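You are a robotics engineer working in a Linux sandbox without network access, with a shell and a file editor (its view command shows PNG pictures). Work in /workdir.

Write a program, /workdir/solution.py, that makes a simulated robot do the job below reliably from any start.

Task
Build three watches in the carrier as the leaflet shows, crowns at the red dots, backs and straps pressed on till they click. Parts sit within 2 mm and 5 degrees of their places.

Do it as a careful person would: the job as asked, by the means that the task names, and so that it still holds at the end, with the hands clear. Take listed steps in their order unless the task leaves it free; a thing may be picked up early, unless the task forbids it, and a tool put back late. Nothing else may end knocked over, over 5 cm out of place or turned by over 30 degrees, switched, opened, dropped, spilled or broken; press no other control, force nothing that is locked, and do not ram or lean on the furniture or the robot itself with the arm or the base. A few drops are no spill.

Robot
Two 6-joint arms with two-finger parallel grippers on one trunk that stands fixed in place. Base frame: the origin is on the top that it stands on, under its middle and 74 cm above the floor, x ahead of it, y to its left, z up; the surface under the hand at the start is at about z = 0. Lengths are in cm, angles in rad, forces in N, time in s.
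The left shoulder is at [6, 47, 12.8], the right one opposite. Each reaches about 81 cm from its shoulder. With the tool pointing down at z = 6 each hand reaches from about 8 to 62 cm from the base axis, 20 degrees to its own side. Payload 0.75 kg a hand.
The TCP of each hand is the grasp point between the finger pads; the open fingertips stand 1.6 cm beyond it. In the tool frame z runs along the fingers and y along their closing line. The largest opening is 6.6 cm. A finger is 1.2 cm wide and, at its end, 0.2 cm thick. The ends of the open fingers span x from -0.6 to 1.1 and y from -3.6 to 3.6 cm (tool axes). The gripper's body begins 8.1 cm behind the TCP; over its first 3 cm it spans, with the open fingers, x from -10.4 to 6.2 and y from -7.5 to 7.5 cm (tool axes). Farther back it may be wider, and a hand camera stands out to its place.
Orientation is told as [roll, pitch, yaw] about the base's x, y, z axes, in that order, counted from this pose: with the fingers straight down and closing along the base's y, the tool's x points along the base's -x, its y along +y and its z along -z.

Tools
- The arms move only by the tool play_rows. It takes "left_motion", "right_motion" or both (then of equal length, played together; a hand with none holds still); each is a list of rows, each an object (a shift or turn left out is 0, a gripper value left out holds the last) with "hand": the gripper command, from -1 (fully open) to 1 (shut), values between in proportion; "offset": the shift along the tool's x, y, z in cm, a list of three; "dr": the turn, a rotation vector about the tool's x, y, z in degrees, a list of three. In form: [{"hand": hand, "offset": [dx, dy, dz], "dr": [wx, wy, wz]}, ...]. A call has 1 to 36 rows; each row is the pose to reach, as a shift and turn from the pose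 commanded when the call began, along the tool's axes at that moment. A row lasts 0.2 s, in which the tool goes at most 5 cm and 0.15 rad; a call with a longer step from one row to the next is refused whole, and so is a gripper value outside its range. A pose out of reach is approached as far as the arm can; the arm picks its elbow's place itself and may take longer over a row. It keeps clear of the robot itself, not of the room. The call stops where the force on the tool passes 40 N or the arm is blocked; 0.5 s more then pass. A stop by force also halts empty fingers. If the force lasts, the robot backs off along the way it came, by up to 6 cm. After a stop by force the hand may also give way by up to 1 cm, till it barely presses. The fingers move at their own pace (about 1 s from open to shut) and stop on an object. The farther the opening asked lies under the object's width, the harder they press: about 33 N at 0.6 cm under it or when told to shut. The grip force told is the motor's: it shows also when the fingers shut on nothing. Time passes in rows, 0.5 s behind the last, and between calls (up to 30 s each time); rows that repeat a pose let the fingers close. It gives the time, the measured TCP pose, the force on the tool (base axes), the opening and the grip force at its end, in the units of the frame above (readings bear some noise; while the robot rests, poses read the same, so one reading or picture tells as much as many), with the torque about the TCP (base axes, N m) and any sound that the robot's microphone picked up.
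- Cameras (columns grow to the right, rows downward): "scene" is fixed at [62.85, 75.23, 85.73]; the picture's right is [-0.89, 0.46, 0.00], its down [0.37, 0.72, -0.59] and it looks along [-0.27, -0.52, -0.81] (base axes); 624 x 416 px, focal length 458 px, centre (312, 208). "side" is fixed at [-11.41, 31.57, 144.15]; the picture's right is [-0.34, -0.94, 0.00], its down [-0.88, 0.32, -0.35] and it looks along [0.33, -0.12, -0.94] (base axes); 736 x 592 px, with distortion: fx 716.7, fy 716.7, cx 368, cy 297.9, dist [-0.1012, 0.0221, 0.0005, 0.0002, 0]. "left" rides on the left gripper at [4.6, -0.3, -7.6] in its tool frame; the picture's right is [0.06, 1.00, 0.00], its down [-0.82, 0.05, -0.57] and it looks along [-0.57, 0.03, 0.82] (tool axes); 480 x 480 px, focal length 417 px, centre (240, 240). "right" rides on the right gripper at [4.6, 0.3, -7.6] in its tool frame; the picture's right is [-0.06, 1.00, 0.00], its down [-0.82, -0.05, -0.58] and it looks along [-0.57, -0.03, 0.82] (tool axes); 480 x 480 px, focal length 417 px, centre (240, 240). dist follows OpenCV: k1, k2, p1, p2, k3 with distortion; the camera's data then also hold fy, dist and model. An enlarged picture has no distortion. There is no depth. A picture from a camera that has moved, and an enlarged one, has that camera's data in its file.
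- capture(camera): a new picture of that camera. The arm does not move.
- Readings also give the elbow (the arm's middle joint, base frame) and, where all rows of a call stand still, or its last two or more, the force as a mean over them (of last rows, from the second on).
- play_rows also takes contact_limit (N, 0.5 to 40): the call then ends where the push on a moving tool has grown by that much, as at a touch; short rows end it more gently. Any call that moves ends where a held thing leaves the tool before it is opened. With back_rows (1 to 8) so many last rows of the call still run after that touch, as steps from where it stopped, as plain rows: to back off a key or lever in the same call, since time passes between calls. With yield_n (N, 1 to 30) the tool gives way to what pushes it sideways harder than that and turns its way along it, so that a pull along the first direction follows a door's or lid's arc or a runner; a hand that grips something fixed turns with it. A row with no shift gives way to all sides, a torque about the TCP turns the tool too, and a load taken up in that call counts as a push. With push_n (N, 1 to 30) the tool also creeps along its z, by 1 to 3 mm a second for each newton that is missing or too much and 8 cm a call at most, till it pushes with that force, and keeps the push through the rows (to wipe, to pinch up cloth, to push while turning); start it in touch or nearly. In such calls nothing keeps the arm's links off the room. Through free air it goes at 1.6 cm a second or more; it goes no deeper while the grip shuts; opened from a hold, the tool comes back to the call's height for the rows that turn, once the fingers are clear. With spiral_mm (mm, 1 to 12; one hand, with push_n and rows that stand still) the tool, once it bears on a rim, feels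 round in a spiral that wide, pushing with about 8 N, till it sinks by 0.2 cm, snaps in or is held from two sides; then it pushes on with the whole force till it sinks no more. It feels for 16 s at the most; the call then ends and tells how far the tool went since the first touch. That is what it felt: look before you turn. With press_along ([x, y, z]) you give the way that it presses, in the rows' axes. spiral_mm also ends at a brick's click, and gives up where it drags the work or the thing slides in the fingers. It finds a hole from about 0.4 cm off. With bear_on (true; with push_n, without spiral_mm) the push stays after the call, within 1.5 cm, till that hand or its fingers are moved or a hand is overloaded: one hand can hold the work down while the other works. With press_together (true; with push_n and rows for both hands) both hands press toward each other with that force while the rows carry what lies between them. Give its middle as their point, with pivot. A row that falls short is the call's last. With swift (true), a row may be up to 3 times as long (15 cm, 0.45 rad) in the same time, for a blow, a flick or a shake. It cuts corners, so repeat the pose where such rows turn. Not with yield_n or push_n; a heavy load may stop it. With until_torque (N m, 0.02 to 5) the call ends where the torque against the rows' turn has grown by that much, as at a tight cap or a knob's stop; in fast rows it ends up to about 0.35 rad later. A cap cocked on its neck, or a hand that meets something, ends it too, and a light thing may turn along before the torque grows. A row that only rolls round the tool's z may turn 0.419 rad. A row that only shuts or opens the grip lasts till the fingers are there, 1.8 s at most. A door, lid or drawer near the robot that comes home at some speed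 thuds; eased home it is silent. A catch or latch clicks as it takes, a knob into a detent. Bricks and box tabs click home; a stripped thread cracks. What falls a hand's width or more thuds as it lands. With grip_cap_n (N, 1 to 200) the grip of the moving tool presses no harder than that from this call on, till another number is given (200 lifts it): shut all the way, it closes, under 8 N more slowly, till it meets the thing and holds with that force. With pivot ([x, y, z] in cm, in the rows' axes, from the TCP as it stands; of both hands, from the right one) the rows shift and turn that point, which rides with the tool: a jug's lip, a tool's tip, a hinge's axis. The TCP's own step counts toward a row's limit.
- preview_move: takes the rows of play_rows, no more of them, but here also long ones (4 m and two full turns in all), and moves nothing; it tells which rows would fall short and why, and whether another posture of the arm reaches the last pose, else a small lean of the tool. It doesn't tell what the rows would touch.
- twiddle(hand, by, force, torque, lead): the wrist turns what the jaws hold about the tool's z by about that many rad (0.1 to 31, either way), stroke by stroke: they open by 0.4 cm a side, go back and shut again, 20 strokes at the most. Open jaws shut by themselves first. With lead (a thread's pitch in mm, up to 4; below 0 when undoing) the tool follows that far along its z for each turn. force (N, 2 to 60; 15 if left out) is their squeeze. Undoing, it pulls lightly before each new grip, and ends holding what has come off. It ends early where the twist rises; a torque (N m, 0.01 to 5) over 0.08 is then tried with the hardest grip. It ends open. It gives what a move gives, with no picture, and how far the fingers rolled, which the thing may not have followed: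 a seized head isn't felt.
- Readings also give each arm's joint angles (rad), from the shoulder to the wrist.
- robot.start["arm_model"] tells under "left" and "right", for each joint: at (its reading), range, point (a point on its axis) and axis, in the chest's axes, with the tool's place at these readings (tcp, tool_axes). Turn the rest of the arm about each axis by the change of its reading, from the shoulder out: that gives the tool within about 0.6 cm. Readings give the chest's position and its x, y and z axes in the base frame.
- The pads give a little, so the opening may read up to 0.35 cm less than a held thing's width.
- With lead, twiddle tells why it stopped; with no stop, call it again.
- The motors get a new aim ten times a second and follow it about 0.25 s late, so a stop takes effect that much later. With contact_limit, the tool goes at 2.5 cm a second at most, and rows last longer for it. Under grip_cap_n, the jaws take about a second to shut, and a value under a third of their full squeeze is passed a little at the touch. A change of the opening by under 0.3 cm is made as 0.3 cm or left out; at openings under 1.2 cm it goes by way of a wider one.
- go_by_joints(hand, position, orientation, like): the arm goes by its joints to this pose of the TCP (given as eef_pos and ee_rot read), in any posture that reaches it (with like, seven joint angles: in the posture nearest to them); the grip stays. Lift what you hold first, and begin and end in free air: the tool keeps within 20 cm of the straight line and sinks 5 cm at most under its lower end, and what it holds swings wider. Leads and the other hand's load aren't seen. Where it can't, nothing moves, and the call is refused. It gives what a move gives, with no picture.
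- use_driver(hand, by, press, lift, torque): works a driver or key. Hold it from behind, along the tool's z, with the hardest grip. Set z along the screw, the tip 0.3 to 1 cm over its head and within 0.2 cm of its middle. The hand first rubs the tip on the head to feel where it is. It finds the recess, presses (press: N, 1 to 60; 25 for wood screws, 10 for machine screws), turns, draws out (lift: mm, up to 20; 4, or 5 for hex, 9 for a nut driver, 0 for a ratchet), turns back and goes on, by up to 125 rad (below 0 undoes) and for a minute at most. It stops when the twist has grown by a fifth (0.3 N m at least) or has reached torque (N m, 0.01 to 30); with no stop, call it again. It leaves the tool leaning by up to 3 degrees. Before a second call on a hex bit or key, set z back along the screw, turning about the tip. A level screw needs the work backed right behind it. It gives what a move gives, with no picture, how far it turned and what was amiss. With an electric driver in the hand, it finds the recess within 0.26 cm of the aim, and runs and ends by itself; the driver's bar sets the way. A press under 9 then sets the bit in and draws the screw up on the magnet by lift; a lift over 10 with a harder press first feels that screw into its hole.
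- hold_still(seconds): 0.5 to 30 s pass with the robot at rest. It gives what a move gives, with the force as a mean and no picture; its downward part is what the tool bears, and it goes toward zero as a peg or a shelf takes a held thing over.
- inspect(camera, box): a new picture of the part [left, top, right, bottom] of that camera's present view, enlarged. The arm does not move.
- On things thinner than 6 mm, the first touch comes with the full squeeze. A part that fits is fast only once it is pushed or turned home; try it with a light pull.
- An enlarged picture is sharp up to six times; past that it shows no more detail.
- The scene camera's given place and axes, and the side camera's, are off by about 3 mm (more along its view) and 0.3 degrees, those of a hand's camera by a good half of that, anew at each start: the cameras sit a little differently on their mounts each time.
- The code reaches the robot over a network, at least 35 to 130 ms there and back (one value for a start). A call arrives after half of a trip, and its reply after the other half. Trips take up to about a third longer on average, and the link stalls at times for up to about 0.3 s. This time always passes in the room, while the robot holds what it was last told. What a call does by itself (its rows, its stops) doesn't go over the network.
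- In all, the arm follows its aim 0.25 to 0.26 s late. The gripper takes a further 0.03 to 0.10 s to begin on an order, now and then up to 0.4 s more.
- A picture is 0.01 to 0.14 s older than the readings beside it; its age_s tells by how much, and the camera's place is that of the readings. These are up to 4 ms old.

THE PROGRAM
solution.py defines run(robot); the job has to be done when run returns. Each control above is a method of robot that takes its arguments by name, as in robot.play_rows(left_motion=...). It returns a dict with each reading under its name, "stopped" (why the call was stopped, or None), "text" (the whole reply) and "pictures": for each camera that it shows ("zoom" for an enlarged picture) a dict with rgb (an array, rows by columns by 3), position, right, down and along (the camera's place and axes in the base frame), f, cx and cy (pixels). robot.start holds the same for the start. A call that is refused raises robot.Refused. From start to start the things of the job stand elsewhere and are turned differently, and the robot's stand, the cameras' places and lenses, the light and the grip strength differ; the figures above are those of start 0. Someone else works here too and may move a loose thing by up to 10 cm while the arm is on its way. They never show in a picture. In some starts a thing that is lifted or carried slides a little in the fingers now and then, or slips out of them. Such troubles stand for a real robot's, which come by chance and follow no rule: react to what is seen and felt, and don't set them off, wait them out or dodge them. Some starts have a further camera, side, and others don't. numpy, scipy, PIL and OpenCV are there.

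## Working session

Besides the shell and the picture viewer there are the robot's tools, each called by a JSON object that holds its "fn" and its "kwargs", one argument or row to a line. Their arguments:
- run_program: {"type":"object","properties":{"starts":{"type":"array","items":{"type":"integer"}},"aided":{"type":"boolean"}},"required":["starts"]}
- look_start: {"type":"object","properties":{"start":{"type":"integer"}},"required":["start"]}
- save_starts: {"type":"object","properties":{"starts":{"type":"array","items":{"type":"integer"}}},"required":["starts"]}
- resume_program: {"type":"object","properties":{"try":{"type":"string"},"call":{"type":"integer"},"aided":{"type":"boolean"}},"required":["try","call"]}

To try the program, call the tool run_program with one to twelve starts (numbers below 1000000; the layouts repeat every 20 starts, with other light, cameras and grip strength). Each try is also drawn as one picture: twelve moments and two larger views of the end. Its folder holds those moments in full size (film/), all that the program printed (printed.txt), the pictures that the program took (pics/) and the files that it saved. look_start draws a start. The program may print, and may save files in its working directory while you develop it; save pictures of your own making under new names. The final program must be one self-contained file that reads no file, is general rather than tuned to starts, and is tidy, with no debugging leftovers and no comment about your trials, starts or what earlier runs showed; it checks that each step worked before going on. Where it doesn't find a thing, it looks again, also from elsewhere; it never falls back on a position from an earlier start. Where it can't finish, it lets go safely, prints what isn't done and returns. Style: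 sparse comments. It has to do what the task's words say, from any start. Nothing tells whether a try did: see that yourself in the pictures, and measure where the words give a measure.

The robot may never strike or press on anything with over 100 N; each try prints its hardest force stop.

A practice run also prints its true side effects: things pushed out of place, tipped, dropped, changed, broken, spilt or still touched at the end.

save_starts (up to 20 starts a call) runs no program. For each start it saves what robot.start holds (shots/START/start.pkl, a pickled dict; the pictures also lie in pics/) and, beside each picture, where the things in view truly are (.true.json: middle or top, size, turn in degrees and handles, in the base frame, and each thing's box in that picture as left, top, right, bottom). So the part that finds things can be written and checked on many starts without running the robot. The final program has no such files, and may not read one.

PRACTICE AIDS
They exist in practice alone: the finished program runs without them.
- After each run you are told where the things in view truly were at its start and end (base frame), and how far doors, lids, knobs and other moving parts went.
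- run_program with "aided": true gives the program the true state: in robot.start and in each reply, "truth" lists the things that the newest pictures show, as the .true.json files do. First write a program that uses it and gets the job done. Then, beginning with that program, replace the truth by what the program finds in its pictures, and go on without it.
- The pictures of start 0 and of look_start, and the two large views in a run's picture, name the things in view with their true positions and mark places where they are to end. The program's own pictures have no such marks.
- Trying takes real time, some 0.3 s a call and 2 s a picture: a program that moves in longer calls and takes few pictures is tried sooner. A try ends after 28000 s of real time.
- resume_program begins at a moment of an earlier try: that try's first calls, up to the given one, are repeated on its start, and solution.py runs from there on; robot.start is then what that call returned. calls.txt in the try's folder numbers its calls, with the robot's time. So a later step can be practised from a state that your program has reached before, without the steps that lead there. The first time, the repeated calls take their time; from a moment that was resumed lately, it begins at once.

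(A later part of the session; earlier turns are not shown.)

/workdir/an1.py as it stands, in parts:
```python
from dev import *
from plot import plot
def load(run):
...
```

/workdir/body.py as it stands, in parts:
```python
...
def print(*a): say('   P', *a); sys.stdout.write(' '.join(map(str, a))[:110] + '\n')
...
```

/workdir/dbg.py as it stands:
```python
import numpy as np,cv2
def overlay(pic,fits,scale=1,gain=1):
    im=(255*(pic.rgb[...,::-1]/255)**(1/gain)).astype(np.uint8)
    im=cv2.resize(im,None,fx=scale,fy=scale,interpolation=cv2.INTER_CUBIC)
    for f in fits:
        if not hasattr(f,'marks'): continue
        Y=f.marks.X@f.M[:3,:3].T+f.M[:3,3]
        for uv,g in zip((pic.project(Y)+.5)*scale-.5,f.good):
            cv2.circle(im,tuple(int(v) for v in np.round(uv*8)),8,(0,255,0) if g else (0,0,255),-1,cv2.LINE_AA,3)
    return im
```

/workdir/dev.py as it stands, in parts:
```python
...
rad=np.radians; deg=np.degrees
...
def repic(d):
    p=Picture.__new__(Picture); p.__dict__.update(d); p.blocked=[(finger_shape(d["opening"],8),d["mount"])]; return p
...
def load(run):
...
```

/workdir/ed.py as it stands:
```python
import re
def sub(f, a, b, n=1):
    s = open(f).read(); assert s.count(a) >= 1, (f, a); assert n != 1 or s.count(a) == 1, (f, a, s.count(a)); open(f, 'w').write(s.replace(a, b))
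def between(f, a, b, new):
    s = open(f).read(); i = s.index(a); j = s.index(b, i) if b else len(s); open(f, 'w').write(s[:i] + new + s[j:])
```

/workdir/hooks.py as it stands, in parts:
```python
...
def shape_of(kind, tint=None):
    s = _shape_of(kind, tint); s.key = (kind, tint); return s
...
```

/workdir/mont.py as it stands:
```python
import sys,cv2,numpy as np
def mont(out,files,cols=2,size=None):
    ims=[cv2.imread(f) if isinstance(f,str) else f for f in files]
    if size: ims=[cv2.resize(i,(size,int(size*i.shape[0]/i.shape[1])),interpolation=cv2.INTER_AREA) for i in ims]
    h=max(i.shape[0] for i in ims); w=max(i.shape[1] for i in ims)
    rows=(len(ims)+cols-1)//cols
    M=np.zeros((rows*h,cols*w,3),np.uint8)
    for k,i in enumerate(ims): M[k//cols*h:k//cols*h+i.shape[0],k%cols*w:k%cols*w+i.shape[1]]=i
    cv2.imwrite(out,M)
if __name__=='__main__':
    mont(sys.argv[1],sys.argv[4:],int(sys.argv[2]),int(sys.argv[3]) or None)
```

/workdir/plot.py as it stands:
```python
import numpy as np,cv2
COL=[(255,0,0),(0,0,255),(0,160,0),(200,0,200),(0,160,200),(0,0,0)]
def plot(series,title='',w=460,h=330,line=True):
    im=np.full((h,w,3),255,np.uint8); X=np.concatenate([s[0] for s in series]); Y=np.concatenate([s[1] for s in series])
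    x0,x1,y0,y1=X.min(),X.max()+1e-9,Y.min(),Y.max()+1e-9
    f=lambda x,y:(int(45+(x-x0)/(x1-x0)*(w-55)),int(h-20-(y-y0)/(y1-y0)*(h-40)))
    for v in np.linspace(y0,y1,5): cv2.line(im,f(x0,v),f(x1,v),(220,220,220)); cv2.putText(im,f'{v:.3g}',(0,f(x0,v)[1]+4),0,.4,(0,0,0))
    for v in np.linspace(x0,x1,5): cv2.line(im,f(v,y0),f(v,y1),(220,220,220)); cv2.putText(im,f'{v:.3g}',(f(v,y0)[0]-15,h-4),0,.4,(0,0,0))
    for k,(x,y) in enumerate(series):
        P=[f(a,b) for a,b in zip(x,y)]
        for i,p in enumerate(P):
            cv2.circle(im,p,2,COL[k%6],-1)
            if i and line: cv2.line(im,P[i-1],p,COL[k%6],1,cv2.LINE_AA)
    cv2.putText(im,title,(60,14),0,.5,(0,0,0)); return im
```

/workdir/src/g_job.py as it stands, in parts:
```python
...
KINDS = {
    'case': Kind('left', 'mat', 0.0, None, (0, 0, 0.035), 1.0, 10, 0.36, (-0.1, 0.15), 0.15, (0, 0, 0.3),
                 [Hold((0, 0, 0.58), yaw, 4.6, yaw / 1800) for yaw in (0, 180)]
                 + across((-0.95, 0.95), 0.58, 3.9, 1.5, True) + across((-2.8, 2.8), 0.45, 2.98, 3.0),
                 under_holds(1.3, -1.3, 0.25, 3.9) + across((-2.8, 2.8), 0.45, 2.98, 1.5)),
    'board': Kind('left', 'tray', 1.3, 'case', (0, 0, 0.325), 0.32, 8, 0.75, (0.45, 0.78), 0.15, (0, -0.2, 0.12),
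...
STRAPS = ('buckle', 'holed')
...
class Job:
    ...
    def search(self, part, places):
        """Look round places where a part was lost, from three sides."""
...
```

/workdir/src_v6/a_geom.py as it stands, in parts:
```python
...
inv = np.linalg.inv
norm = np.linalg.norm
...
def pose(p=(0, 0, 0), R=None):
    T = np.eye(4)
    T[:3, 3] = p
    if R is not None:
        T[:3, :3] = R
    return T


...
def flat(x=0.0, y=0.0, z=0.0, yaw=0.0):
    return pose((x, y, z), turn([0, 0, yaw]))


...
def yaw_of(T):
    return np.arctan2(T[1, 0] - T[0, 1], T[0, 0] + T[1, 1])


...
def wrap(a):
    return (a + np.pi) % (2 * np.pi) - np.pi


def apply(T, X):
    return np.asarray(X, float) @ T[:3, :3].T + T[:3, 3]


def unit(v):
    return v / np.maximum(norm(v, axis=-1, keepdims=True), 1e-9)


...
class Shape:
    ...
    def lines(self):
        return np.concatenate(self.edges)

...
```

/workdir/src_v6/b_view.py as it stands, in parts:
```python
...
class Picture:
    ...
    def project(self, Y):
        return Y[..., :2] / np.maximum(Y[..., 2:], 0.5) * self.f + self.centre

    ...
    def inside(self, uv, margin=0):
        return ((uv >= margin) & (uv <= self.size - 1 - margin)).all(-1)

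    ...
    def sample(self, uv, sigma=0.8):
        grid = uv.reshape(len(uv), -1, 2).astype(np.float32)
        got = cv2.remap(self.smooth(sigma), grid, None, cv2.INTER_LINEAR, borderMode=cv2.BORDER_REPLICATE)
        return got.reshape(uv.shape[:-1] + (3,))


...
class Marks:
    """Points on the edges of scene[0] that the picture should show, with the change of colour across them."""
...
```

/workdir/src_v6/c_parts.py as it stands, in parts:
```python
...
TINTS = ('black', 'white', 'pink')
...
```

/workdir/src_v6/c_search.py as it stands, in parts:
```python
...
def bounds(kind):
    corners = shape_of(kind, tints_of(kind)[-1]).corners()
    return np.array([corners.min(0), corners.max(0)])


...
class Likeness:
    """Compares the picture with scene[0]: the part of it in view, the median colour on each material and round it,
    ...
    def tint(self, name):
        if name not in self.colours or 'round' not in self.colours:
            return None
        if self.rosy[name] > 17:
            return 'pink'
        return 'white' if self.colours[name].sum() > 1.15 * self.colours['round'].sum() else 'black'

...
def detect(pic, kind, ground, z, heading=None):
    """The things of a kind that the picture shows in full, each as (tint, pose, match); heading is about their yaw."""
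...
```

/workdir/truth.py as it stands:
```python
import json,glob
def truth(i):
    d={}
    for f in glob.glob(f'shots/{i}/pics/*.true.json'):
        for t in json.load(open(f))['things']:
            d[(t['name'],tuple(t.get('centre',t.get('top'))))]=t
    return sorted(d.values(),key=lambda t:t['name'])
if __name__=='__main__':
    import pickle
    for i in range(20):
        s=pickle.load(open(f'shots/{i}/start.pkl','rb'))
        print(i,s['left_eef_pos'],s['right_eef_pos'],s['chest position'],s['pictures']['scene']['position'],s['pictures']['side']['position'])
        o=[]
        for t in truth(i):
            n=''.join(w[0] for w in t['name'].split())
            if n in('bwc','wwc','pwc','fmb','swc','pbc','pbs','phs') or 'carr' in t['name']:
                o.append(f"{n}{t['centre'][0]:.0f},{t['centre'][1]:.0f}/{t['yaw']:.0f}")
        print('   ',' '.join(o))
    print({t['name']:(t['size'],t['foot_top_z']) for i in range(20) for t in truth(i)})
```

```bash
cd /workdir && cat > yd.py <<'E'
# offline set of survey/confirm pictures with the laid-out parts that are still there
from dev import *
from truth import truth
NAMES={'case':'watch case','board':'main board','cell':'watch cell','back':'back cover','buckle':'buckle','holed':'holed'}
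out=[]
for d in sorted(glob.glob('runs/04[459]_*')+glob.glob('runs/05*')):
    run=d.split('/')[1]; lay=int(run.split('start')[1])%20
    try: pics,L=load(run)
    except Exception as e: continue
    things=[]
    for k,nm in NAMES.items():
        tr=[t for t in truth(lay) if nm in t['name']]
        if k in STRAPS:
            w,b=[[t for t in tr if c in t['name']][0] for c in('white','black')]
            tr=[w,b,dict(name='pink',centre=(np.array(w['centre'])+b['centre'])/2,yaw=w['yaw'])]
        for t in tr: things.append(dict(kind=k,tint=next((c for c in TINTS if c in t['name']),None),xy=np.array(t['centre'][:2]),yaw=t['yaw'],gone=1e9))
    last=None
    for l in open(d+'/log.txt'):
        m=re.search(r'FOUND (\w+)( strap)? of the (\w+) watch \[(.*)\] p(\d+)',l)
        if m:
            v=[float(x) for x in m[4].split()]; xy=apply(flat(*v[:3],rad(v[3])),bounds(m[1]).mean(0))[:2]
            for t in things:
                if norm(t['xy']-xy)<3.6 and (t['kind']==m[1] or m[1] in STRAPS and t['kind'] in STRAPS) and norm(t['xy']-xy)==min(norm(u['xy']-xy) for u in things): t['gone']=min(t['gone'],int(m[5]))
    for n,p in pics.items():
        if p['opening']>6.4 and p['eye'][2,3]>20 and p['f']<600:
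            out.append(dict(run=run,n=n,pic=p,things=[t for t in things if t['gone']>=n]))
pickle.dump(out,open('laid.pkl','wb')); print(len(out),Counter(e['pic']['side'] for e in out))
E
python yd.py
cat > ye.py <<'E'
from dev import *
import dev
from multiprocessing import Pool
cv2.setNumThreads(1)
def one(a):
    e,kind=a; p=repic(e['pic']); rec=[]
    def dbg(kind,tint,acc,f,like,pic):
        T=pic.eye@f.M@pose(bounds(kind).mean(0))
        rec.append(dict(tint=tint,acc=acc,T=T,M=f.M,share=f.share,count=f.count,match=like.match,shown=like.shown,seen=like.tint(tint),note=getattr(dbg,'note',''))); dbg.note=''
    dev.DEBUG=dbg
    detect(p,kind,KINDS[kind].ground,KINDS[kind].z,heading=None if kind=='case' else -np.pi/2)
    return rec
def visible(e,t):
    p=repic(e['pic']); M=inv(p.eye)@flat(*t['xy'],KINDS[t['kind']].z+bounds(t['kind'])[:,2].mean(),rad(t['yaw']))@pose(-bounds(t['kind']).mean(0))
    if not p.inside(p.project(apply(M,bounds(t['kind']).mean(0))),-30): return 0
    return Likeness(p,[(shape_of(t['kind'],t['tint']),M)]+p.blocked).shown
if __name__=='__main__':
    E=pickle.load(open('laid.pkl','rb')); t0=time.time()
    for kind in sys.argv[1].split(','):
        todo=[e for e in E if e['pic']['side']==KINDS[kind].side and any(t['kind']==kind and visible(e,t)>0.5 for t in e['things'])]
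        with Pool(2) as p: R=p.map(one,[(e,kind) for e in todo],1)
        pickle.dump({(e['run'],e['n']):r for e,r in zip(todo,R)},open('ye_%s.pkl'%kind,'wb')); print(kind,len(todo),time.time()-t0)
E
cat > ys.py <<'E'
from dev import *
from ye import visible
E=pickle.load(open('laid.pkl','rb')); kind=sys.argv[1]; R=pickle.load(open('ye_%s.pkl'%kind,'rb')); st=Counter(); bad=[]
for e in E:
    if (e['run'],e['n']) not in R: continue
    rs=R[e['run'],e['n']]; used=set()
    def same(r,t): return norm(r['T'][:2,3]-t['xy'])<(4.5 if kind=='case' else 3.0) and abs(wrap(yaw_of(r['T'])-rad(t['yaw'])))<.25 and r['tint']==t['tint']
    ts=[t for t in e['things'] if t['kind']==kind]
    for t in ts:
        own=[r for r in rs if same(r,t)]
        if any(r['acc'] for r in own): st['hit']+=1
        elif (max(r['shown'] for r in own)>0.85 if own else visible(e,t)>0.97): st['miss']+=1; bad.append(('miss',e,max(own,key=lambda r:r['share'],default=None),t))
    for r in rs:
        if r['acc'] and not any(same(r,t) for t in ts) and (kind=='case' or r['T'][0,3]<50): st['false']+=1; bad.append(('false',e,r,None))
print(st); ims=[]
for k,(v,e,r,t) in enumerate(bad):
    if len(sys.argv)>2: print(k,v,e['run'][:3],e['run'][9:],e['n'],(t or r)['tint'],r and 's%.2f n%d m%.2f v%.2f %s %s z%.1f'%(r['share'],r['count'],r['match'],r['shown'],r['seen'],r['note'],r['T'][2,3]))
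    if len(sys.argv)>3 and k in eval('['+sys.argv[3]+']'):
        p=repic(e['pic']); S=3; im=cv2.resize((255*(p.rgb[...,::-1]/255)**0.8).astype(np.uint8),None,fx=S,fy=S,interpolation=cv2.INTER_CUBIC)
        Y=apply(r['M'],bounds(kind).mean(0)) if r else apply(inv(p.eye),[*t['xy'],1.3]); c=p.project(Y)
        if r:
            m=Marks(p,[(shape_of(kind,r['tint']),r['M'])]+p.blocked,'tray')
            for uv in p.project(apply(r['M'],m.X)): cv2.circle(im,tuple(np.int32(((uv+.5)*S-.5)*8)),10,(0,255,255),-1,cv2.LINE_AA,3)
        q=int(S*norm(np.ptp(bounds(kind),axis=0))*.7*p.f/Y[2])
        im=cv2.resize(cv2.getRectSubPix(im,(2*q,2*q),tuple(map(float,c*S)))[::-1,::-1],(320,320),interpolation=cv2.INTER_AREA); cv2.putText(im,str(k),(5,22),0,.7,(0,255,0) if v=='miss' else (0,0,255),2); ims.append(im)
if ims: mont('v/a.png',ims,6)
E
OMP_NUM_THREADS=1 python ye.py buckle,holed && python ys.py buckle 1 && python ys.py holed 1
```

```text
1810 Counter({'left': 1013, 'right': 797})
buckle 371 125.10267114639282
holed 446 285.29578948020935
Counter({'hit': 374, 'false': 96, 'miss': 60})
0 false 044 62 96 white s0.77 n82 m0.62 v0.92 white 6 174 z0.8
1 miss 044 62 300 white s1.00 n59 m0.85 v0.87 white 244 277 z1.4
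2 miss 044 62 300 pink None
3 miss 044 62 301 black s0.52 n41 m0.35 v1.00 black  z1.4
4 false 044 62 324 pink s1.00 n108 m0.75 v1.00 pink 6 79 z2.0
5 false 044 62 325 pink s0.99 n89 m0.74 v1.00 pink 4 85 z0.7
6 false 044 62 326 pink s1.00 n93 m0.73 v1.00 pink 6 78 z1.0
7 false 044 62 327 pink s0.96 n108 m0.67 v1.00 pink 6 85 z1.4
8 false 044 62 344 pink s0.80 n56 m0.74 v1.00 pink 9 75 z1.8
9 false 044 62 344 black s0.83 n95 m0.39 v1.00 black 7 99 z1.0
10 false 044 62 345 black s0.91 n84 m0.57 v1.00 black 21 86 z2.4
11 false 044 62 346 black s0.89 n93 m0.55 v1.00 black 15 84 z3.4
12 false 044 62 346 pink s0.79 n77 m0.44 v0.92 pink 30 172 z1.2
13 false 044 62 347 black s0.90 n112 m0.40 v1.00 black 8 81 z0.8
14 miss 044 64 23 white s1.00 n69 m0.82 v0.86 white 288 272 z1.4
15 miss 044 64 23 pink None
16 false 044 64 236 pink s0.98 n64 m0.69 v1.00 pink 9 201 z0.6
17 false 044 64 237 pink s1.00 n92 m0.67 v1.00 pink 13 202 z1.0
18 false 044 64 238 pink s1.00 n99 m0.65 v1.00 pink 7 219 z1.3
19 false 044 64 239 pink s1.00 n127 m0.62 v1.00 pink 9 219 z1.3
20 false 044 64 246 pink s0.98 n95 m0.66 v1.00 pink 10 209 z0.5
21 false 044 64 247 pink s1.00 n101 m0.65 v1.00 pink 9 210 z1.2
22 false 044 64 248 pink s1.00 n103 m0.63 v1.00 pink 5 218 z1.2
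23 false 044 64 249 pink s1.00 n127 m0.62 v1.00 pink 8 224 z1.3
24 false 044 64 255 pink s0.97 n94 m0.69 v1.00 pink 13 191 z0.4
25 false 044 64 256 pink s1.00 n102 m0.67 v1.00 pink 8 210 z1.2
26 false 044 64 257 pink s1.00 n101 m0.63 v1.00 pink 6 220 z1.2
27 false 044 64 258 pink s1.00 n127 m0.61 v1.00 pink 7 224 z1.3
28 false 044 64 264 pink s0.98 n95 m0.67 v1.00 pink 8 209 z0.4
29 false 044 64 265 pink s1.00 n100 m0.69 v1.00 pink 11 197 z1.2
30 false 044 64 266 pink s1.00 n103 m0.65 v1.00 pink 8 215 z1.2
31 miss 044 65 216 black None
32 miss 044 65 240 white None
33 false 044 65 240 pink s0.98 n108 m0.62 v1.00 pink 4 124 z1.9
34 miss 044 65 241 white None
35 miss 044 65 241 black s0.54 n44 m0.39 v1.00 black  z1.3
36 miss 044 65 242 white None
37 false 044 65 242 pink s0.86 n83 m0.61 v1.00 pink 3 146 z-0.2
38 miss 044 65 243 white None
39 false 044 65 243 pink s0.97 n110 m0.59 v1.00 pink 7 116 z1.4
40 miss 044 65 277 black s0.82 n64 m0.30 v1.00 black  z1.2
41 false 044 65 277 white s0.97 n92 m0.89 v1.00 white 12 248 z0.4
42 false 044 65 277 pink s0.99 n114 m0.81 v1.00 pink 5 180 z1.8
43 miss 044 65 287 black s0.51 n39 m0.40 v1.00 black  z1.3
44 false 044 65 287 white s0.97 n96 m0.89 v1.00 white 9 261 z0.4
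45 false 044 65 296 white s0.97 n95 m0.90 v1.00 white 7 246 z0.4
46 false 044 65 301 white s1.00 n85 m0.90 v1.00 white 4 293 z0.9
47 miss 044 65 304 black s0.63 n64 m0.50 v0.98 black  z1.5
48 false 044 65 309 white s0.98 n100 m0.90 v1.00 white 2 273 z0.4
49 false 044 65 384 white s0.74 n79 m0.44 v1.00 white 17 254 z1.3
50 false 044 66 177 white s0.84 n62 m0.66 v0.95 white 78 175 z1.0
51 false 044 66 242 black s0.98 n109 m0.62 v1.00 black 4 129 z2.1
52 false 044 66 243 black s1.00 n91 m0.71 v1.00 black 4 127 z1.3
53 false 044 66 244 black s0.97 n83 m0.63 v1.00 black 11 124 z1.5
54 false 044 66 245 black s0.97 n112 m0.61 v1.00 black 7 123 z1.9
55 false 044 66 306 white s0.93 n85 m0.86 v1.00 white 10 134 z1.1
56 false 044 66 308 white s0.95 n108 m0.77 v1.00 white 7 140 z1.6
57 miss 044 68 575 black s0.48 n39 m0.38 v1.00 black  z1.6
58 miss 044 68 577 white s0.90 n85 m0.63 v0.93 white 130 121 z1.4
59 false 044 68 577 white s0.82 n93 m0.42 v0.99 white 14 68 z1.8
60 miss 044 68 680 black s0.49 n37 m0.47 v1.00 black  z1.5
61 false 044 68 753 pink s0.99 n102 m0.82 v1.00 pink 3 82 z1.3
62 false 044 68 754 pink s1.00 n102 m0.80 v1.00 pink 4 88 z1.2
63 miss 044 68 755 black s0.49 n41 m0.57 v0.97 black  z1.4
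64 false 044 68 755 pink s0.98 n101 m0.82 v1.00 pink 3 86 z1.3
65 false 044 68 756 pink s1.00 n127 m0.81 v1.00 pink 5 101 z1.3
66 miss 044 68 760 white s0.63 n66 m0.43 v0.94 white  z0.8
67 false 044 68 760 pink s1.00 n103 m0.86 v1.00 pink 29 102 z1.5
68 false 044 68 761 pink s0.97 n104 m0.82 v1.00 pink 22 108 z1.5
69 false 044 68 762 pink s1.00 n115 m0.82 v1.00 pink 21 86 z1.9
70 false 044 68 763 pink s1.00 n134 m0.79 v1.00 pink 29 94 z2.0
71 miss 044 69 249 black None
72 miss 044 69 249 pink s0.98 n70 m0.51 v1.00 pink 9 15 z1.3
73 miss 044 69 252 black s0.73 n69 m0.36 v1.00 black  z2.1
74 miss 044 69 257 pink s0.98 n73 m0.54 v1.00 pink 13 19 z0.8
75 false 044 69 257 black s0.80 n69 m0.47 v1.00 black 16 31 z2.0
76 miss 044 69 259 pink s1.00 n86 m0.61 v1.00 pink 10 27 z1.3
77 false 044 69 278 pink s0.94 n68 m0.77 v1.00 pink 4 152 z1.6
78 miss 044 69 279 white s0.95 n55 m0.68 v0.99 white 1 1 z1.5
79 false 044 69 279 pink s0.86 n94 m0.73 v1.00 pink 4 168 z0.6
80 false 044 70 330 white s0.85 n47 m0.75 v0.99 white 21 43 z1.2
81 false 044 70 441 pink s0.89 n59 m0.74 v0.94 pink 137 195 z0.7
82 miss 044 70 442 black None
83 miss 044 70 443 black None
84 false 044 70 443 white s0.78 n60 m0.56 v0.95 white 12 83 z0.7
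85 false 044 70 594 black s0.97 n112 m0.65 v1.00 black 3 126 z2.2
86 miss 044 70 595 white s0.58 n64 m0.32 v0.99 white  z0.7
87 false 044 70 595 black s0.99 n90 m0.65 v1.00 black 6 103 z1.4
88 false 044 70 595 white s0.86 n86 m0.74 v0.98 white 11 150 z1.4
89 false 044 70 595 pink s0.74 n62 m0.33 v1.00 pink 68 164 z0.4
90 false 044 70 596 black s0.98 n99 m0.60 v1.00 black 4 97 z1.8
91 false 044 72 319 white s0.75 n63 m0.72 v1.00 white 5 62 z1.3
92 false 044 72 342 white s0.81 n61 m0.54 v0.96 white 45 128 z1.1
93 false 044 72 403 pink s1.00 n103 m0.90 v1.00 pink 10 151 z0.6
94 false 044 72 404 pink s1.00 n94 m0.85 v1.00 pink 6 155 z0.9
95 false 044 72 405 pink s1.00 n98 m0.86 v1.00 pink 7 177 z1.3
96 false 044 72 406 pink s1.00 n111 m0.85 v1.00 pink 5 173 z1.1
97 false 044 72 406 white s0.77 n57 m0.61 v0.91 white 17 149 z1.1
98 false 044 72 422 black s0.94 n97 m0.64 v1.00 black 3 115 z1.2
99 miss 045 80 164 white s0.76 n56 m0.61 v0.98 white 10 13 z2.0
100 false 045 80 180 pink s0.74 n68 m0.40 v0.95 pink 14 96 z1.9
101 false 045 80 183 white s0.81 n66 m0.67 v0.96 white 69 180 z1.4
102 miss 045 83 217 white None
103 false 045 83 233 black s0.79 n75 m0.45 v1.00 black 57 75 z1.8
104 miss 045 83 275 black s0.45 n46 m0.41 v1.00 black  z1.6
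105 false 045 85 333 pink s0.95 n85 m0.69 v1.00 pink 7 57 z1.5
106 false 045 85 333 black s0.80 n70 m0.42 v1.00 black 10 27 z1.6
107 false 045 87 191 white s0.82 n67 m0.75 v0.98 white 19 248 z1.3
108 miss 049 84 60 pink None
109 false 049 84 60 pink s0.96 n59 m0.59 v1.00 pink 7 67 z1.5
110 miss 049 84 211 black s0.92 n82 m0.27 v1.00 black  z2.1
111 miss 049 89 37 black None
112 false 049 89 38 white s0.83 n59 m0.72 v1.00 white 1 136 z1.4
113 miss 050 100 162 white s0.79 n57 m0.43 v1.00 white 0 0 z2.4
114 false 050 100 176 white s0.78 n63 m0.78 v0.94 white 103 247 z1.3
115 miss 050 101 240 black None
116 miss 050 101 240 pink s1.00 n41 m0.50 v1.00 pink 13 15 z1.1
117 false 050 101 253 white s0.80 n66 m0.74 v0.99 white 2 242 z1.6
118 miss 050 101 283 pink s0.99 n73 m0.58 v1.00 pink 13 25 z1.2
119 miss 050 102 46 pink None
120 false 050 102 58 black s0.81 n74 m0.46 v0.98 black 53 64 z1.8
121 miss 050 102 59 white None
122 miss 050 102 59 black None
123 miss 050 102 59 pink None
124 false 050 102 59 black s0.79 n49 m0.49 v1.00 black 8 88 z1.2
125 false 050 102 349 pink s0.78 n40 m0.70 v1.00 pink 6 30 z1.5
126 miss 050 102 360 white None
127 false 050 102 392 pink s0.98 n80 m0.72 v1.00 pink 4 29 z1.3
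128 false 050 102 395 white s0.73 n66 m0.44 v0.99 white 13 108 z0.7
129 miss 050 102 396 white None
130 miss 050 103 228 white None
131 miss 050 103 228 pink None
132 false 050 103 228 black s0.79 n60 m0.53 v1.00 black 12 27 z1.1
133 miss 050 103 303 white s0.97 n67 m0.58 v1.00 white 1 24 z1.9
134 miss 050 103 306 pink s0.96 n69 m0.61 v1.00 pink 11 21 z1.3
135 false 050 103 314 black s0.88 n45 m0.66 v1.00 black 73 93 z1.3
136 false 050 103 314 pink s0.76 n28 m0.75 v0.93 pink 99 182 z1.6
137 false 050 103 329 white s0.78 n66 m0.66 v1.00 white 4 182 z1.3
138 miss 050 103 482 pink s0.96 n70 m0.55 v1.00 pink 12 20 z1.2
139 miss 050 103 528 pink s0.93 n69 m0.57 v1.00 pink 10 23 z1.1
140 false 050 103 528 pink s0.75 n38 m0.64 v1.00 pink 21 31 z1.5
141 miss 050 104 234 black None
142 miss 050 104 247 pink s0.89 n56 m0.66 v0.97 pink 8 12 z1.6
143 miss 050 104 248 black None
144 miss 050 104 248 pink s0.91 n52 m0.24 v1.00 pink  z1.0
145 miss 050 105 181 black s0.57 n54 m0.26 v1.00 black  z1.8
146 false 050 106 202 white s0.79 n60 m0.73 v0.93 white 113 174 z1.3
147 miss 050 107 154 black None
148 false 050 107 173 white s0.82 n62 m0.83 v0.96 white 62 213 z1.7
149 miss 050 107 233 black None
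150 miss 050 107 235 black s0.94 n106 m0.27 v1.00 black  z1.5
151 false 050 107 235 black s0.86 n114 m0.44 v1.00 black 14 30 z1.5
152 miss 050 107 529 black None
153 miss 050 108 210 black None
154 false 050 109 188 white s0.74 n55 m0.54 v0.93 white 122 194 z1.6
155 false 050 109 228 pink s0.83 n59 m0.61 v1.00 pink 17 28 z0.8
Counter({'hit': 523, 'false': 64, 'miss': 62})
0 miss 044 62 301 black s0.98 n118 m0.27 v1.00 black  z1.1
1 miss 044 62 301 pink s0.74 n91 m0.51 v0.97 pink 106 97 z1.0
2 miss 044 62 345 black s0.96 n100 m0.27 v1.00 black  z1.1
3 miss 044 62 376 white s1.00 n115 m0.87 v0.93 white 182 165 z1.6
4 false 044 62 433 pink s1.00 n190 m0.87 v0.97 pink 24 96 z1.9
5 false 044 62 434 pink s1.00 n179 m0.83 v1.00 pink 7 95 z0.8
6 false 044 62 435 pink s1.00 n172 m0.84 v1.00 pink 5 97 z0.9
7 miss 044 62 436 white s1.00 n199 m0.86 v0.93 white 14 14 z1.3
8 false 044 62 436 pink s1.00 n214 m0.86 v1.00 pink 6 89 z1.3
9 false 044 62 453 black s0.95 n126 m0.46 v1.00 black 12 59 z0.6
10 false 044 62 459 black s0.96 n181 m0.51 v1.00 black 8 61 z0.6
11 false 044 62 465 black s0.96 n179 m0.52 v1.00 black 9 65 z0.5
12 false 044 62 471 black s0.97 n183 m0.51 v1.00 black 8 60 z0.5
13 false 044 64 272 pink s0.98 n198 m0.74 v1.00 pink 16 100 z1.6
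14 false 044 64 273 pink s1.00 n182 m0.77 v1.00 pink 7 116 z1.9
15 false 044 64 274 pink s1.00 n135 m0.77 v1.00 pink 6 98 z1.8
16 false 044 64 275 pink s1.00 n217 m0.80 v1.00 pink 10 98 z2.0
17 miss 044 65 180 pink None
18 miss 044 65 217 white s0.81 n98 m0.70 v0.93 white 180 215 z0.6
19 miss 044 65 241 black s1.00 n119 m0.29 v1.00 black  z1.3
20 false 044 65 301 pink s1.00 n194 m0.82 v1.00 pink 9 107 z1.6
21 false 044 65 302 pink s1.00 n186 m0.75 v1.00 pink 14 100 z1.2
22 false 044 65 303 pink s1.00 n159 m0.78 v1.00 pink 14 113 z1.6
23 false 044 65 304 pink s1.00 n215 m0.78 v1.00 pink 18 111 z1.5
24 false 044 65 309 pink s1.00 n165 m0.79 v1.00 pink 6 181 z0.3
25 false 044 65 310 pink s1.00 n172 m0.81 v1.00 pink 4 185 z0.7
26 false 044 65 311 pink s1.00 n211 m0.81 v1.00 pink 8 181 z0.6
27 false 044 65 384 white s0.94 n166 m0.85 v1.00 white 3 211 z-0.0
28 false 044 65 384 pink s1.00 n206 m0.66 v1.00 pink 30 132 z2.1
29 false 044 66 216 black s0.73 n87 m0.63 v1.00 black 62 79 z1.0
30 miss 044 66 242 pink None
31 miss 044 66 243 pink None
32 miss 044 66 244 pink None
33 miss 044 66 245 pink None
34 miss 044 66 250 black None
35 false 044 66 250 pink s0.99 n123 m0.49 v1.00 pink 6 94 z1.3
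36 miss 044 66 306 black None
37 false 044 66 306 pink s0.99 n123 m0.51 v1.00 pink 5 97 z1.2
38 miss 044 66 307 white s0.98 n157 m0.86 v0.89 white 158 148 z1.1
39 false 044 66 325 pink s0.98 n117 m0.40 v1.00 pink 7 93 z1.2
40 false 044 66 325 black s0.75 n90 m0.62 v1.00 black 55 85 z0.9
41 miss 044 68 133 pink None
42 false 044 68 133 black s0.77 n95 m0.62 v1.00 black 64 86 z0.9
43 false 044 68 507 black s0.77 n93 m0.61 v1.00 black 63 78 z0.8
44 false 044 68 510 black s0.84 n102 m0.62 v1.00 black 58 86 z1.2
45 miss 044 68 574 white s0.68 n88 m0.49 v0.98 white  z1.6
46 miss 044 68 575 black None
47 false 044 68 575 black s0.75 n112 m0.54 v1.00 black 59 74 z1.2
48 false 044 68 880 pink s0.93 n180 m0.52 v1.00 pink 13 121 z1.2
49 false 044 68 881 pink s0.90 n166 m0.52 v1.00 pink 14 139 z0.9
50 miss 044 68 883 white s0.72 n114 m0.44 v0.95 white  z1.9
51 false 044 68 883 pink s0.76 n163 m0.40 v1.00 pink 67 102 z0.6
52 false 044 68 889 pink s0.90 n173 m0.49 v1.00 pink 13 152 z-0.0
53 miss 044 68 890 white s0.73 n124 m0.48 v0.94 white 176 95 z1.3
54 false 044 68 890 pink s0.91 n176 m0.52 v1.00 pink 13 130 z0.9
55 miss 044 68 891 white s0.77 n134 m0.51 v0.96 white 110 66 z1.9
56 false 044 68 891 pink s0.75 n149 m0.40 v1.00 pink 78 117 z0.7
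57 miss 044 68 892 white s0.66 n96 m0.36 v1.00 white  z0.7
58 false 044 68 892 pink s0.91 n192 m0.53 v1.00 pink 17 145 z0.7
59 false 044 68 960 pink s0.99 n136 m0.78 v1.00 pink 4 31 z2.0
60 false 044 68 964 pink s0.97 n172 m0.88 v1.00 pink 5 56 z1.8
61 miss 044 69 258 white s0.97 n88 m0.72 v0.86 white 299 161 z1.2
62 miss 044 69 259 black None
63 false 044 69 367 white s1.00 n153 m0.79 v1.00 white 2 65 z0.9
64 miss 044 70 411 white s0.56 n112 m0.34 v0.95 white  z1.9
65 miss 044 70 443 white s0.76 n93 m0.62 v0.89 white 236 278 z0.3
66 miss 044 70 443 black s0.95 n144 m0.26 v1.00 black  z1.4
67 miss 044 70 594 pink None
68 miss 044 70 595 white s0.63 n117 m0.37 v0.96 white  z1.2
69 miss 044 70 595 pink s0.67 n113 m0.03 v1.00 pink  z0.9
70 miss 044 70 596 pink None
71 miss 044 70 597 black s0.39 n71 m0.18 v0.99 black  z1.2
72 miss 044 70 597 pink s0.36 n66 m0.07 v1.00 pink  z1.5
73 false 044 70 650 pink s1.00 n166 m0.95 v1.00 pink 25 155 z-0.3
74 false 044 70 652 pink s0.80 n168 m0.71 v1.00 pink 122 146 z0.3
75 miss 044 72 2 white s0.81 n116 m0.68 v1.00 white 87 104 z0.5
76 miss 044 72 319 white s0.69 n105 m0.53 v0.98 white  z1.2
77 miss 045 80 180 pink s1.00 n150 m0.83 v0.91 pink 124 105 z2.1
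78 miss 045 83 275 white s1.00 n184 m0.88 v0.89 white 161 168 z1.5
79 miss 045 85 306 black s0.66 n115 m0.61 v1.00 black  z1.5
80 false 045 85 371 pink s1.00 n195 m0.83 v1.00 pink 3 89 z1.6
81 miss 049 84 59 pink None
82 miss 049 84 60 pink None
83 false 049 84 60 pink s0.90 n91 m0.63 v1.00 pink 15 161 z2.5
84 false 049 84 60 white s0.95 n70 m0.79 v0.98 white 18 109 z1.7
85 miss 049 84 211 black None
86 miss 049 86 27 pink s0.99 n109 m0.74 v0.92 pink 153 170 z0.5
87 miss 049 89 38 white s0.64 n70 m0.32 v0.99 white  z1.3
88 false 050 101 239 white s0.73 n60 m0.49 v1.00 white 141 195 z1.1
89 miss 050 101 240 black None
90 miss 050 101 240 pink None
91 false 050 101 240 white s0.96 n90 m0.59 v1.00 white 7 134 z1.8
92 miss 050 101 333 pink None
93 false 050 101 333 white s1.00 n216 m0.61 v1.00 white 8 116 z1.5
94 miss 050 101 346 pink None
95 false 050 101 346 white s0.94 n109 m0.55 v1.00 white 8 128 z1.5
96 miss 050 101 356 black s0.58 n79 m0.26 v1.00 black  z1.5
97 miss 050 101 416 pink None
98 false 050 101 416 white s1.00 n214 m0.61 v1.00 white 5 112 z1.5
99 miss 050 101 452 pink None
100 false 050 101 452 white s1.00 n203 m0.60 v1.00 white 8 75 z1.5
101 miss 050 102 59 white None
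102 miss 050 102 59 pink None
103 false 050 102 59 white s0.95 n61 m0.80 v1.00 white 38 120 z1.3
104 false 050 102 345 pink s0.87 n67 m0.66 v1.00 pink 4 90 z0.8
105 false 050 102 357 pink s0.99 n132 m0.68 v1.00 pink 4 160 z1.3
106 miss 050 102 360 white None
107 false 050 102 360 white s0.92 n60 m0.83 v1.00 white 33 143 z1.4
108 false 050 102 385 pink s0.89 n71 m0.67 v1.00 pink 3 82 z0.7
109 false 050 102 395 pink s0.99 n130 m0.69 v1.00 pink 3 150 z1.3
110 miss 050 102 396 white None
111 false 050 102 396 white s0.97 n63 m0.83 v1.00 white 25 129 z1.3
112 miss 050 103 228 pink None
113 false 050 103 228 white s0.85 n91 m0.54 v1.00 white 9 94 z1.5
114 miss 050 103 311 pink None
115 false 050 103 311 white s1.00 n182 m0.61 v1.00 white 5 79 z1.8
116 false 050 103 314 white s0.99 n69 m0.74 v0.96 white 41 133 z1.5
117 miss 050 103 353 white s1.00 n159 m0.70 v0.85 white 214 178 z0.8
118 false 050 103 369 white s1.00 n196 m0.85 v1.00 white 4 142 z1.7
119 false 050 103 379 white s1.00 n209 m0.76 v1.00 white 1 130 z1.4
120 false 050 103 453 white s1.00 n218 m0.80 v1.00 white 1 140 z1.6
121 miss 050 105 181 black s0.92 n139 m0.28 v1.00 black  z1.4
122 miss 050 107 154 black None
123 miss 050 107 233 black None
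124 miss 050 108 195 pink s0.68 n63 m0.56 v1.00 pink  z0.4
125 miss 050 108 209 pink s0.70 n59 m0.34 v1.00 pink  z1.3
```

```bash
cd /workdir && sed -i "s/(kind=='case' or r\['T'\]\[0,3\]<50)/(kind=='case' or r['T'][0,3]<50 and abs(r['T'][1,3])>13.5 or abs(r['T'][1,3]-min((t['xy'][1] for t in ts),key=abs,default=99))<2)/" ys.py && python - <<'E'
from dev import *
E={(e['run'],e['n']):e for e in pickle.load(open('laid.pkl','rb'))}
ims=[]
for k in [('050_start101',333),('050_start101',346),('050_start101',240),('050_start103',311),('050_start102',59),('050_start102',360),('050_start107',235),('050_start107',233)]:
    im=E[k]['pic']['rgb'][::-1,::-1,::-1].copy(); cv2.putText(im,'%s %d'%(k[0][9:],k[1]),(5,22),0,.7,(0,255,0),2); ims.append(im)
mont('v/a.png',ims,4)
E
```

```text
(no output)
```

View /workdir/v/a.png

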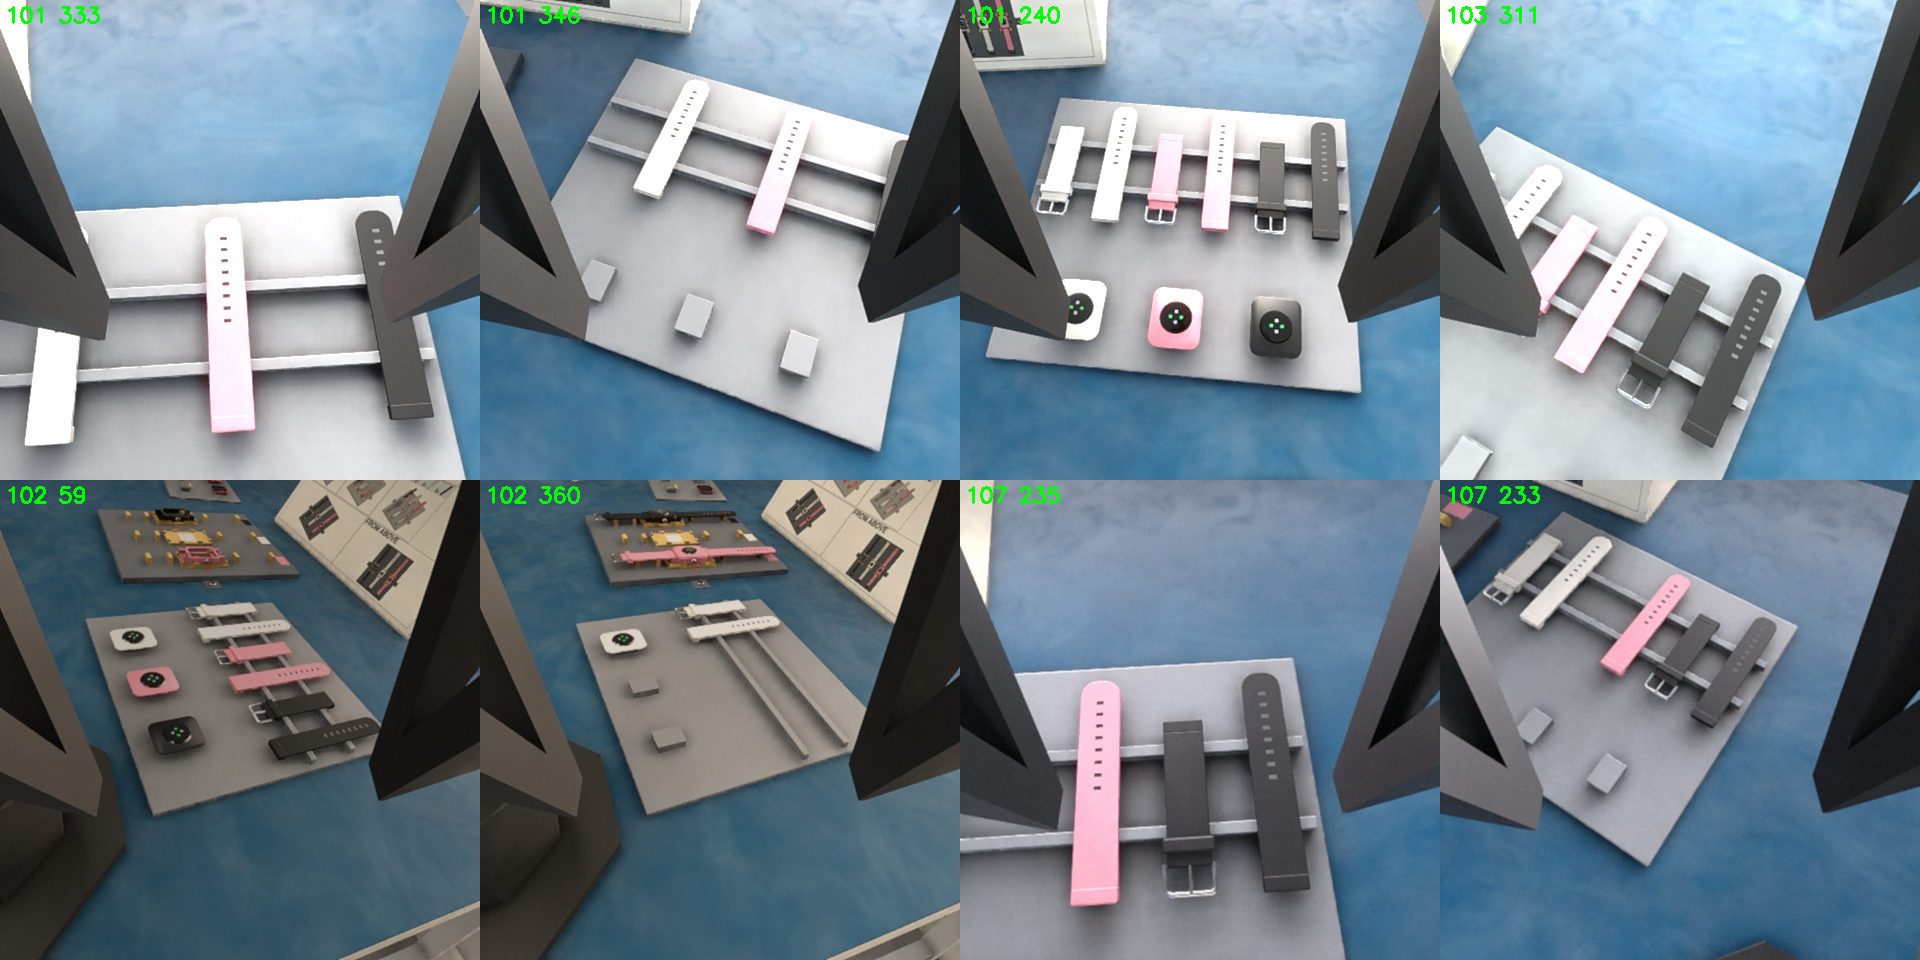

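```bash
cd /workdir && python - <<'E'
from ed import *
sub('ye.py',"rec.append(dict(tint","""ex={}
        if kind in STRAPS and hasattr(f,'marks'):
            Ed=shape_of(kind,tint).lines()[f.marks.edge]; d=np.abs(unit(Ed[:,1]-Ed[:,0])); X=f.marks.X
            hole=(np.abs(X[:,0])<0.25)&(X[:,1]>5)&(X[:,1]<10.8); tr=(d[:,0]>0.5)&~hole
            ex=dict(tr=f.good[tr].mean() if tr.any() else 0,hole=f.good[hole].mean() if hole.any() else -1,nh=hole.sum())
            at = np.stack(np.meshgrid([-1.2, 0, 1.2], np.linspace(-8.7, -8.1, 5), np.linspace(-0.3, 0.3, 13), indexing='ij'), -1)
            X = np.stack([at[..., 0] + at[..., 2], at[..., 1], np.full(at.shape[:3], 0.48)], -1).reshape(15, 13, 3)
            ex['bars']=np.percentile(np.ptp(pic.sample(pic.project(apply(f.M, X))).mean(-1), axis=1), 25)
            X=np.stack(np.meshgrid([-.7,-.45,.45,.7],np.linspace(*((.3,10.8) if kind=='holed' else (-6.2,-.3)),30),[.6]),-1).reshape(-1,3)
            ex['rosy']=np.percentile(pic.sample(pic.project(apply(f.M,X)))@[.5,-1,.5],[70,85,92])
        rec.append(dict(**ex,dist=norm(f.M[:3,3]),tint""")
E
OMP_NUM_THREADS=1 python ye.py buckle,holed; cat > yt.py <<'E'
from dev import *
import plot
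E=pickle.load(open('laid.pkl','rb'))
def rows(kind):
    R=pickle.load(open('ye_%s.pkl'%kind,'rb')); out=[]
    for e in E:
        for r in R.get((e['run'],e['n']),()):
            if r['shown']<=0.85 or 'bars' not in r or r['dist']>42 or abs(r['T'][1,3])<11 or r['T'][0,3]>50 or abs(r['T'][2,3]-1.3)>5: continue
            ts=[t for t in e['things'] if t['kind']==kind and norm(r['T'][:2,3]-t['xy'])<3 and abs(wrap(yaw_of(r['T'])-rad(t['yaw'])))<.2]
            if not ts and abs(r['T'][1,3])<15 and r['share']>.88: continue
            r['true']=ts[0]['tint'] if ts else None; r['id']=(e['run'][:3],e['run'][9:],e['n']); r['e']=e; out.append(r)
    return out
E
python - <<'E'
from dev import *
exec(open('yt.py').read().replace('import plot',''))
q=lambda v:np.round(np.percentile(v,[0,2,5,10,25,50,75,90,95,98,100]),2) if len(v) else None
for kind in STRAPS:
    rs=rows(kind); T=[r for r in rs if r['true'] and r['share']>.7]; F=[r for r in rs if not r['true'] and r['share']>.7]
    print(kind,len(T),len(F))
    for k in ('share','match','tr','bars' if kind=='buckle' else 'hole'): print(' ',k,'T',q([r[k] for r in T]),'\n      F',q([r[k] for r in F]))
    for c in TINTS:
        for j in (0,2): print('  rosy',c,j,q([r['rosy'][j] for r in T if r['true']==c]))
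E
```

```text
buckle 371 122.8229763507843
holed 446 282.40781116485596
buckle 441 700
  share T [0.7  0.73 0.76 0.78 0.86 0.97 0.99 1.   1.   1.   1.  ] 
      F [0.7  0.7  0.71 0.72 0.75 0.79 0.82 0.85 0.9  1.   1.  ]
  match T [0.   0.29 0.33 0.39 0.51 0.67 0.82 0.87 0.88 0.9  0.92] 
      F [0.26 0.31 0.34 0.37 0.45 0.59 0.68 0.74 0.75 0.77 0.86]
  tr T [0.15 0.4  0.5  0.6  0.8  0.95 1.   1.   1.   1.   1.  ] 
      F [0.04 0.12 0.19 0.28 0.43 0.52 0.65 0.76 0.88 1.   1.  ]
  bars T [  0.93   1.34   1.66   2.48  14.3   33.88  62.16 100.54 123.09 138.74 158.84] 
      F [  0.53   0.92   1.15   1.48   2.25   4.04   7.29  12.26  18.44  48.82 109.19]
  rosy black 0 [-1.19 -0.8  -0.06  0.28  1.34  1.81  2.55  3.13  3.58  4.16  6.71]
  rosy black 2 [-0.93 -0.47  0.17  0.49  1.6   2.11  2.97  3.43  4.37  4.6   7.84]
  rosy white 0 [-6.27 -4.83 -3.21 -2.   -0.55  0.21  1.77  3.06  3.64  5.28 54.12]
  rosy white 2 [-4.47 -3.94 -2.08 -1.29 -0.03  0.66  2.38  3.72  3.99  5.96 55.39]
  rosy pink 0 [ 0.34  0.99  2.25  2.85  4.9  42.52 48.55 52.89 54.71 56.36 59.25]
  rosy pink 2 [ 0.62  1.72  2.83  3.99 12.27 43.4  49.68 53.76 55.49 56.78 59.85]
holed 631 76
  share T [0.7  0.72 0.73 0.76 0.95 0.99 1.   1.   1.   1.   1.  ] 
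      F [0.7  0.7  0.71 0.72 0.74 0.79 1.   1.   1.   1.   1.  ]
  match T [0.24 0.31 0.37 0.46 0.6  0.75 0.85 0.9  0.92 0.93 0.93] 
      F [0.16 0.24 0.32 0.37 0.46 0.52 0.76 0.82 0.85 0.86 0.95]
  tr T [0.   0.   0.1  0.43 0.88 1.   1.   1.   1.   1.   1.  ] 
      F [0.   0.   0.   0.18 0.4  0.59 1.   1.   1.   1.   1.  ]
  hole T [-1.   -1.   -1.    0.33  1.    1.    1.    1.    1.    1.    1.  ] 
      F [-1.   -1.   -1.   -1.    0.2   0.55  1.    1.    1.    1.    1.  ]
  rosy black 0 [-1.45 -0.94 -0.65  0.21  1.24  1.87  2.54  3.11  3.86  4.3   4.46]
  rosy black 2 [-1.04 -0.66 -0.37  0.49  1.59  2.38  3.02  3.44  4.45  4.83  5.01]
  rosy white 0 [-5.81 -3.6  -1.91 -0.84  0.06  0.75  2.75  3.78  4.3   4.52  5.32]
  rosy white 2 [-4.72 -2.63 -1.22 -0.34  0.31  1.15  3.38  4.49  5.31 10.76 50.7 ]
  rosy pink 0 [ 3.57  4.39  5.58 12.96 27.33 43.44 48.42 53.52 54.93 57.34 58.62]
  rosy pink 2 [ 4.11  6.02 10.5  19.   29.89 45.23 49.74 54.47 56.09 57.93 59.31]
```

```bash
cd /workdir && sed -i 's/^import plot//' yt.py && cat >> yt.py <<'E'
def show(kind,rs,txt,cols=8,size=240):
    ims=[]
    for r in rs:
        p=repic(r['e']['pic']); S=3; im=cv2.resize(p.rgb[...,::-1],None,fx=S,fy=S,interpolation=cv2.INTER_CUBIC)
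        Y=apply(r['M'],bounds(kind).mean(0)); c=p.project(Y)
        m=Marks(p,[(shape_of(kind,r['tint']),r['M'])]+p.blocked,'tray')
        for uv in p.project(apply(r['M'],m.X)): cv2.circle(im,tuple(np.int32(((uv+.5)*S-.5)*8)),12,(0,255,255),-1,cv2.LINE_AA,3)
        q=int(S*norm(np.ptp(bounds(kind),axis=0))*.62*p.f/Y[2])
        im=cv2.resize(cv2.getRectSubPix(im,(2*q,2*q),tuple(map(float,c*S)))[::-1,::-1],(size,size),interpolation=cv2.INTER_AREA); cv2.putText(im,txt(r),(3,15),0,.45,(0,0,255),1); ims.append(im)
    return ims
E
python - <<'E'
from yt import *
import random; random.seed(1)
B,H=rows('buckle'),rows('holed')
a=[r for r in B if r['true']=='pink' and r['share']>.88 and r['rosy'][2]<20]; b=[r for r in H if r['true']=='pink' and r['share']>.88 and r['rosy'][2]<20]
c=[r for r in B if r['true'] and r['share']>.88 and r['bars']<22]; d=[r for r in B if not r['true'] and r['share']>.7 and r['bars']>22]
print(len(a),len(b),len(c),len(d))
t=lambda r:'%s s%.2f t%.1f b%.0f r%.0f d%.0f'%(r['tint'][0],r['share'],r['tr'],r['bars'],r['rosy'][2],r['dist'])
S=lambda x,n:random.sample(x,min(n,len(x)))
mont('v/a.png',show('buckle',S(a,4),t)+show('holed',S(b,8),t)+show('buckle',S(c,12),t)+show('buckle',S(d,8),t),8)
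E
```

```text
4 8 37 32
```

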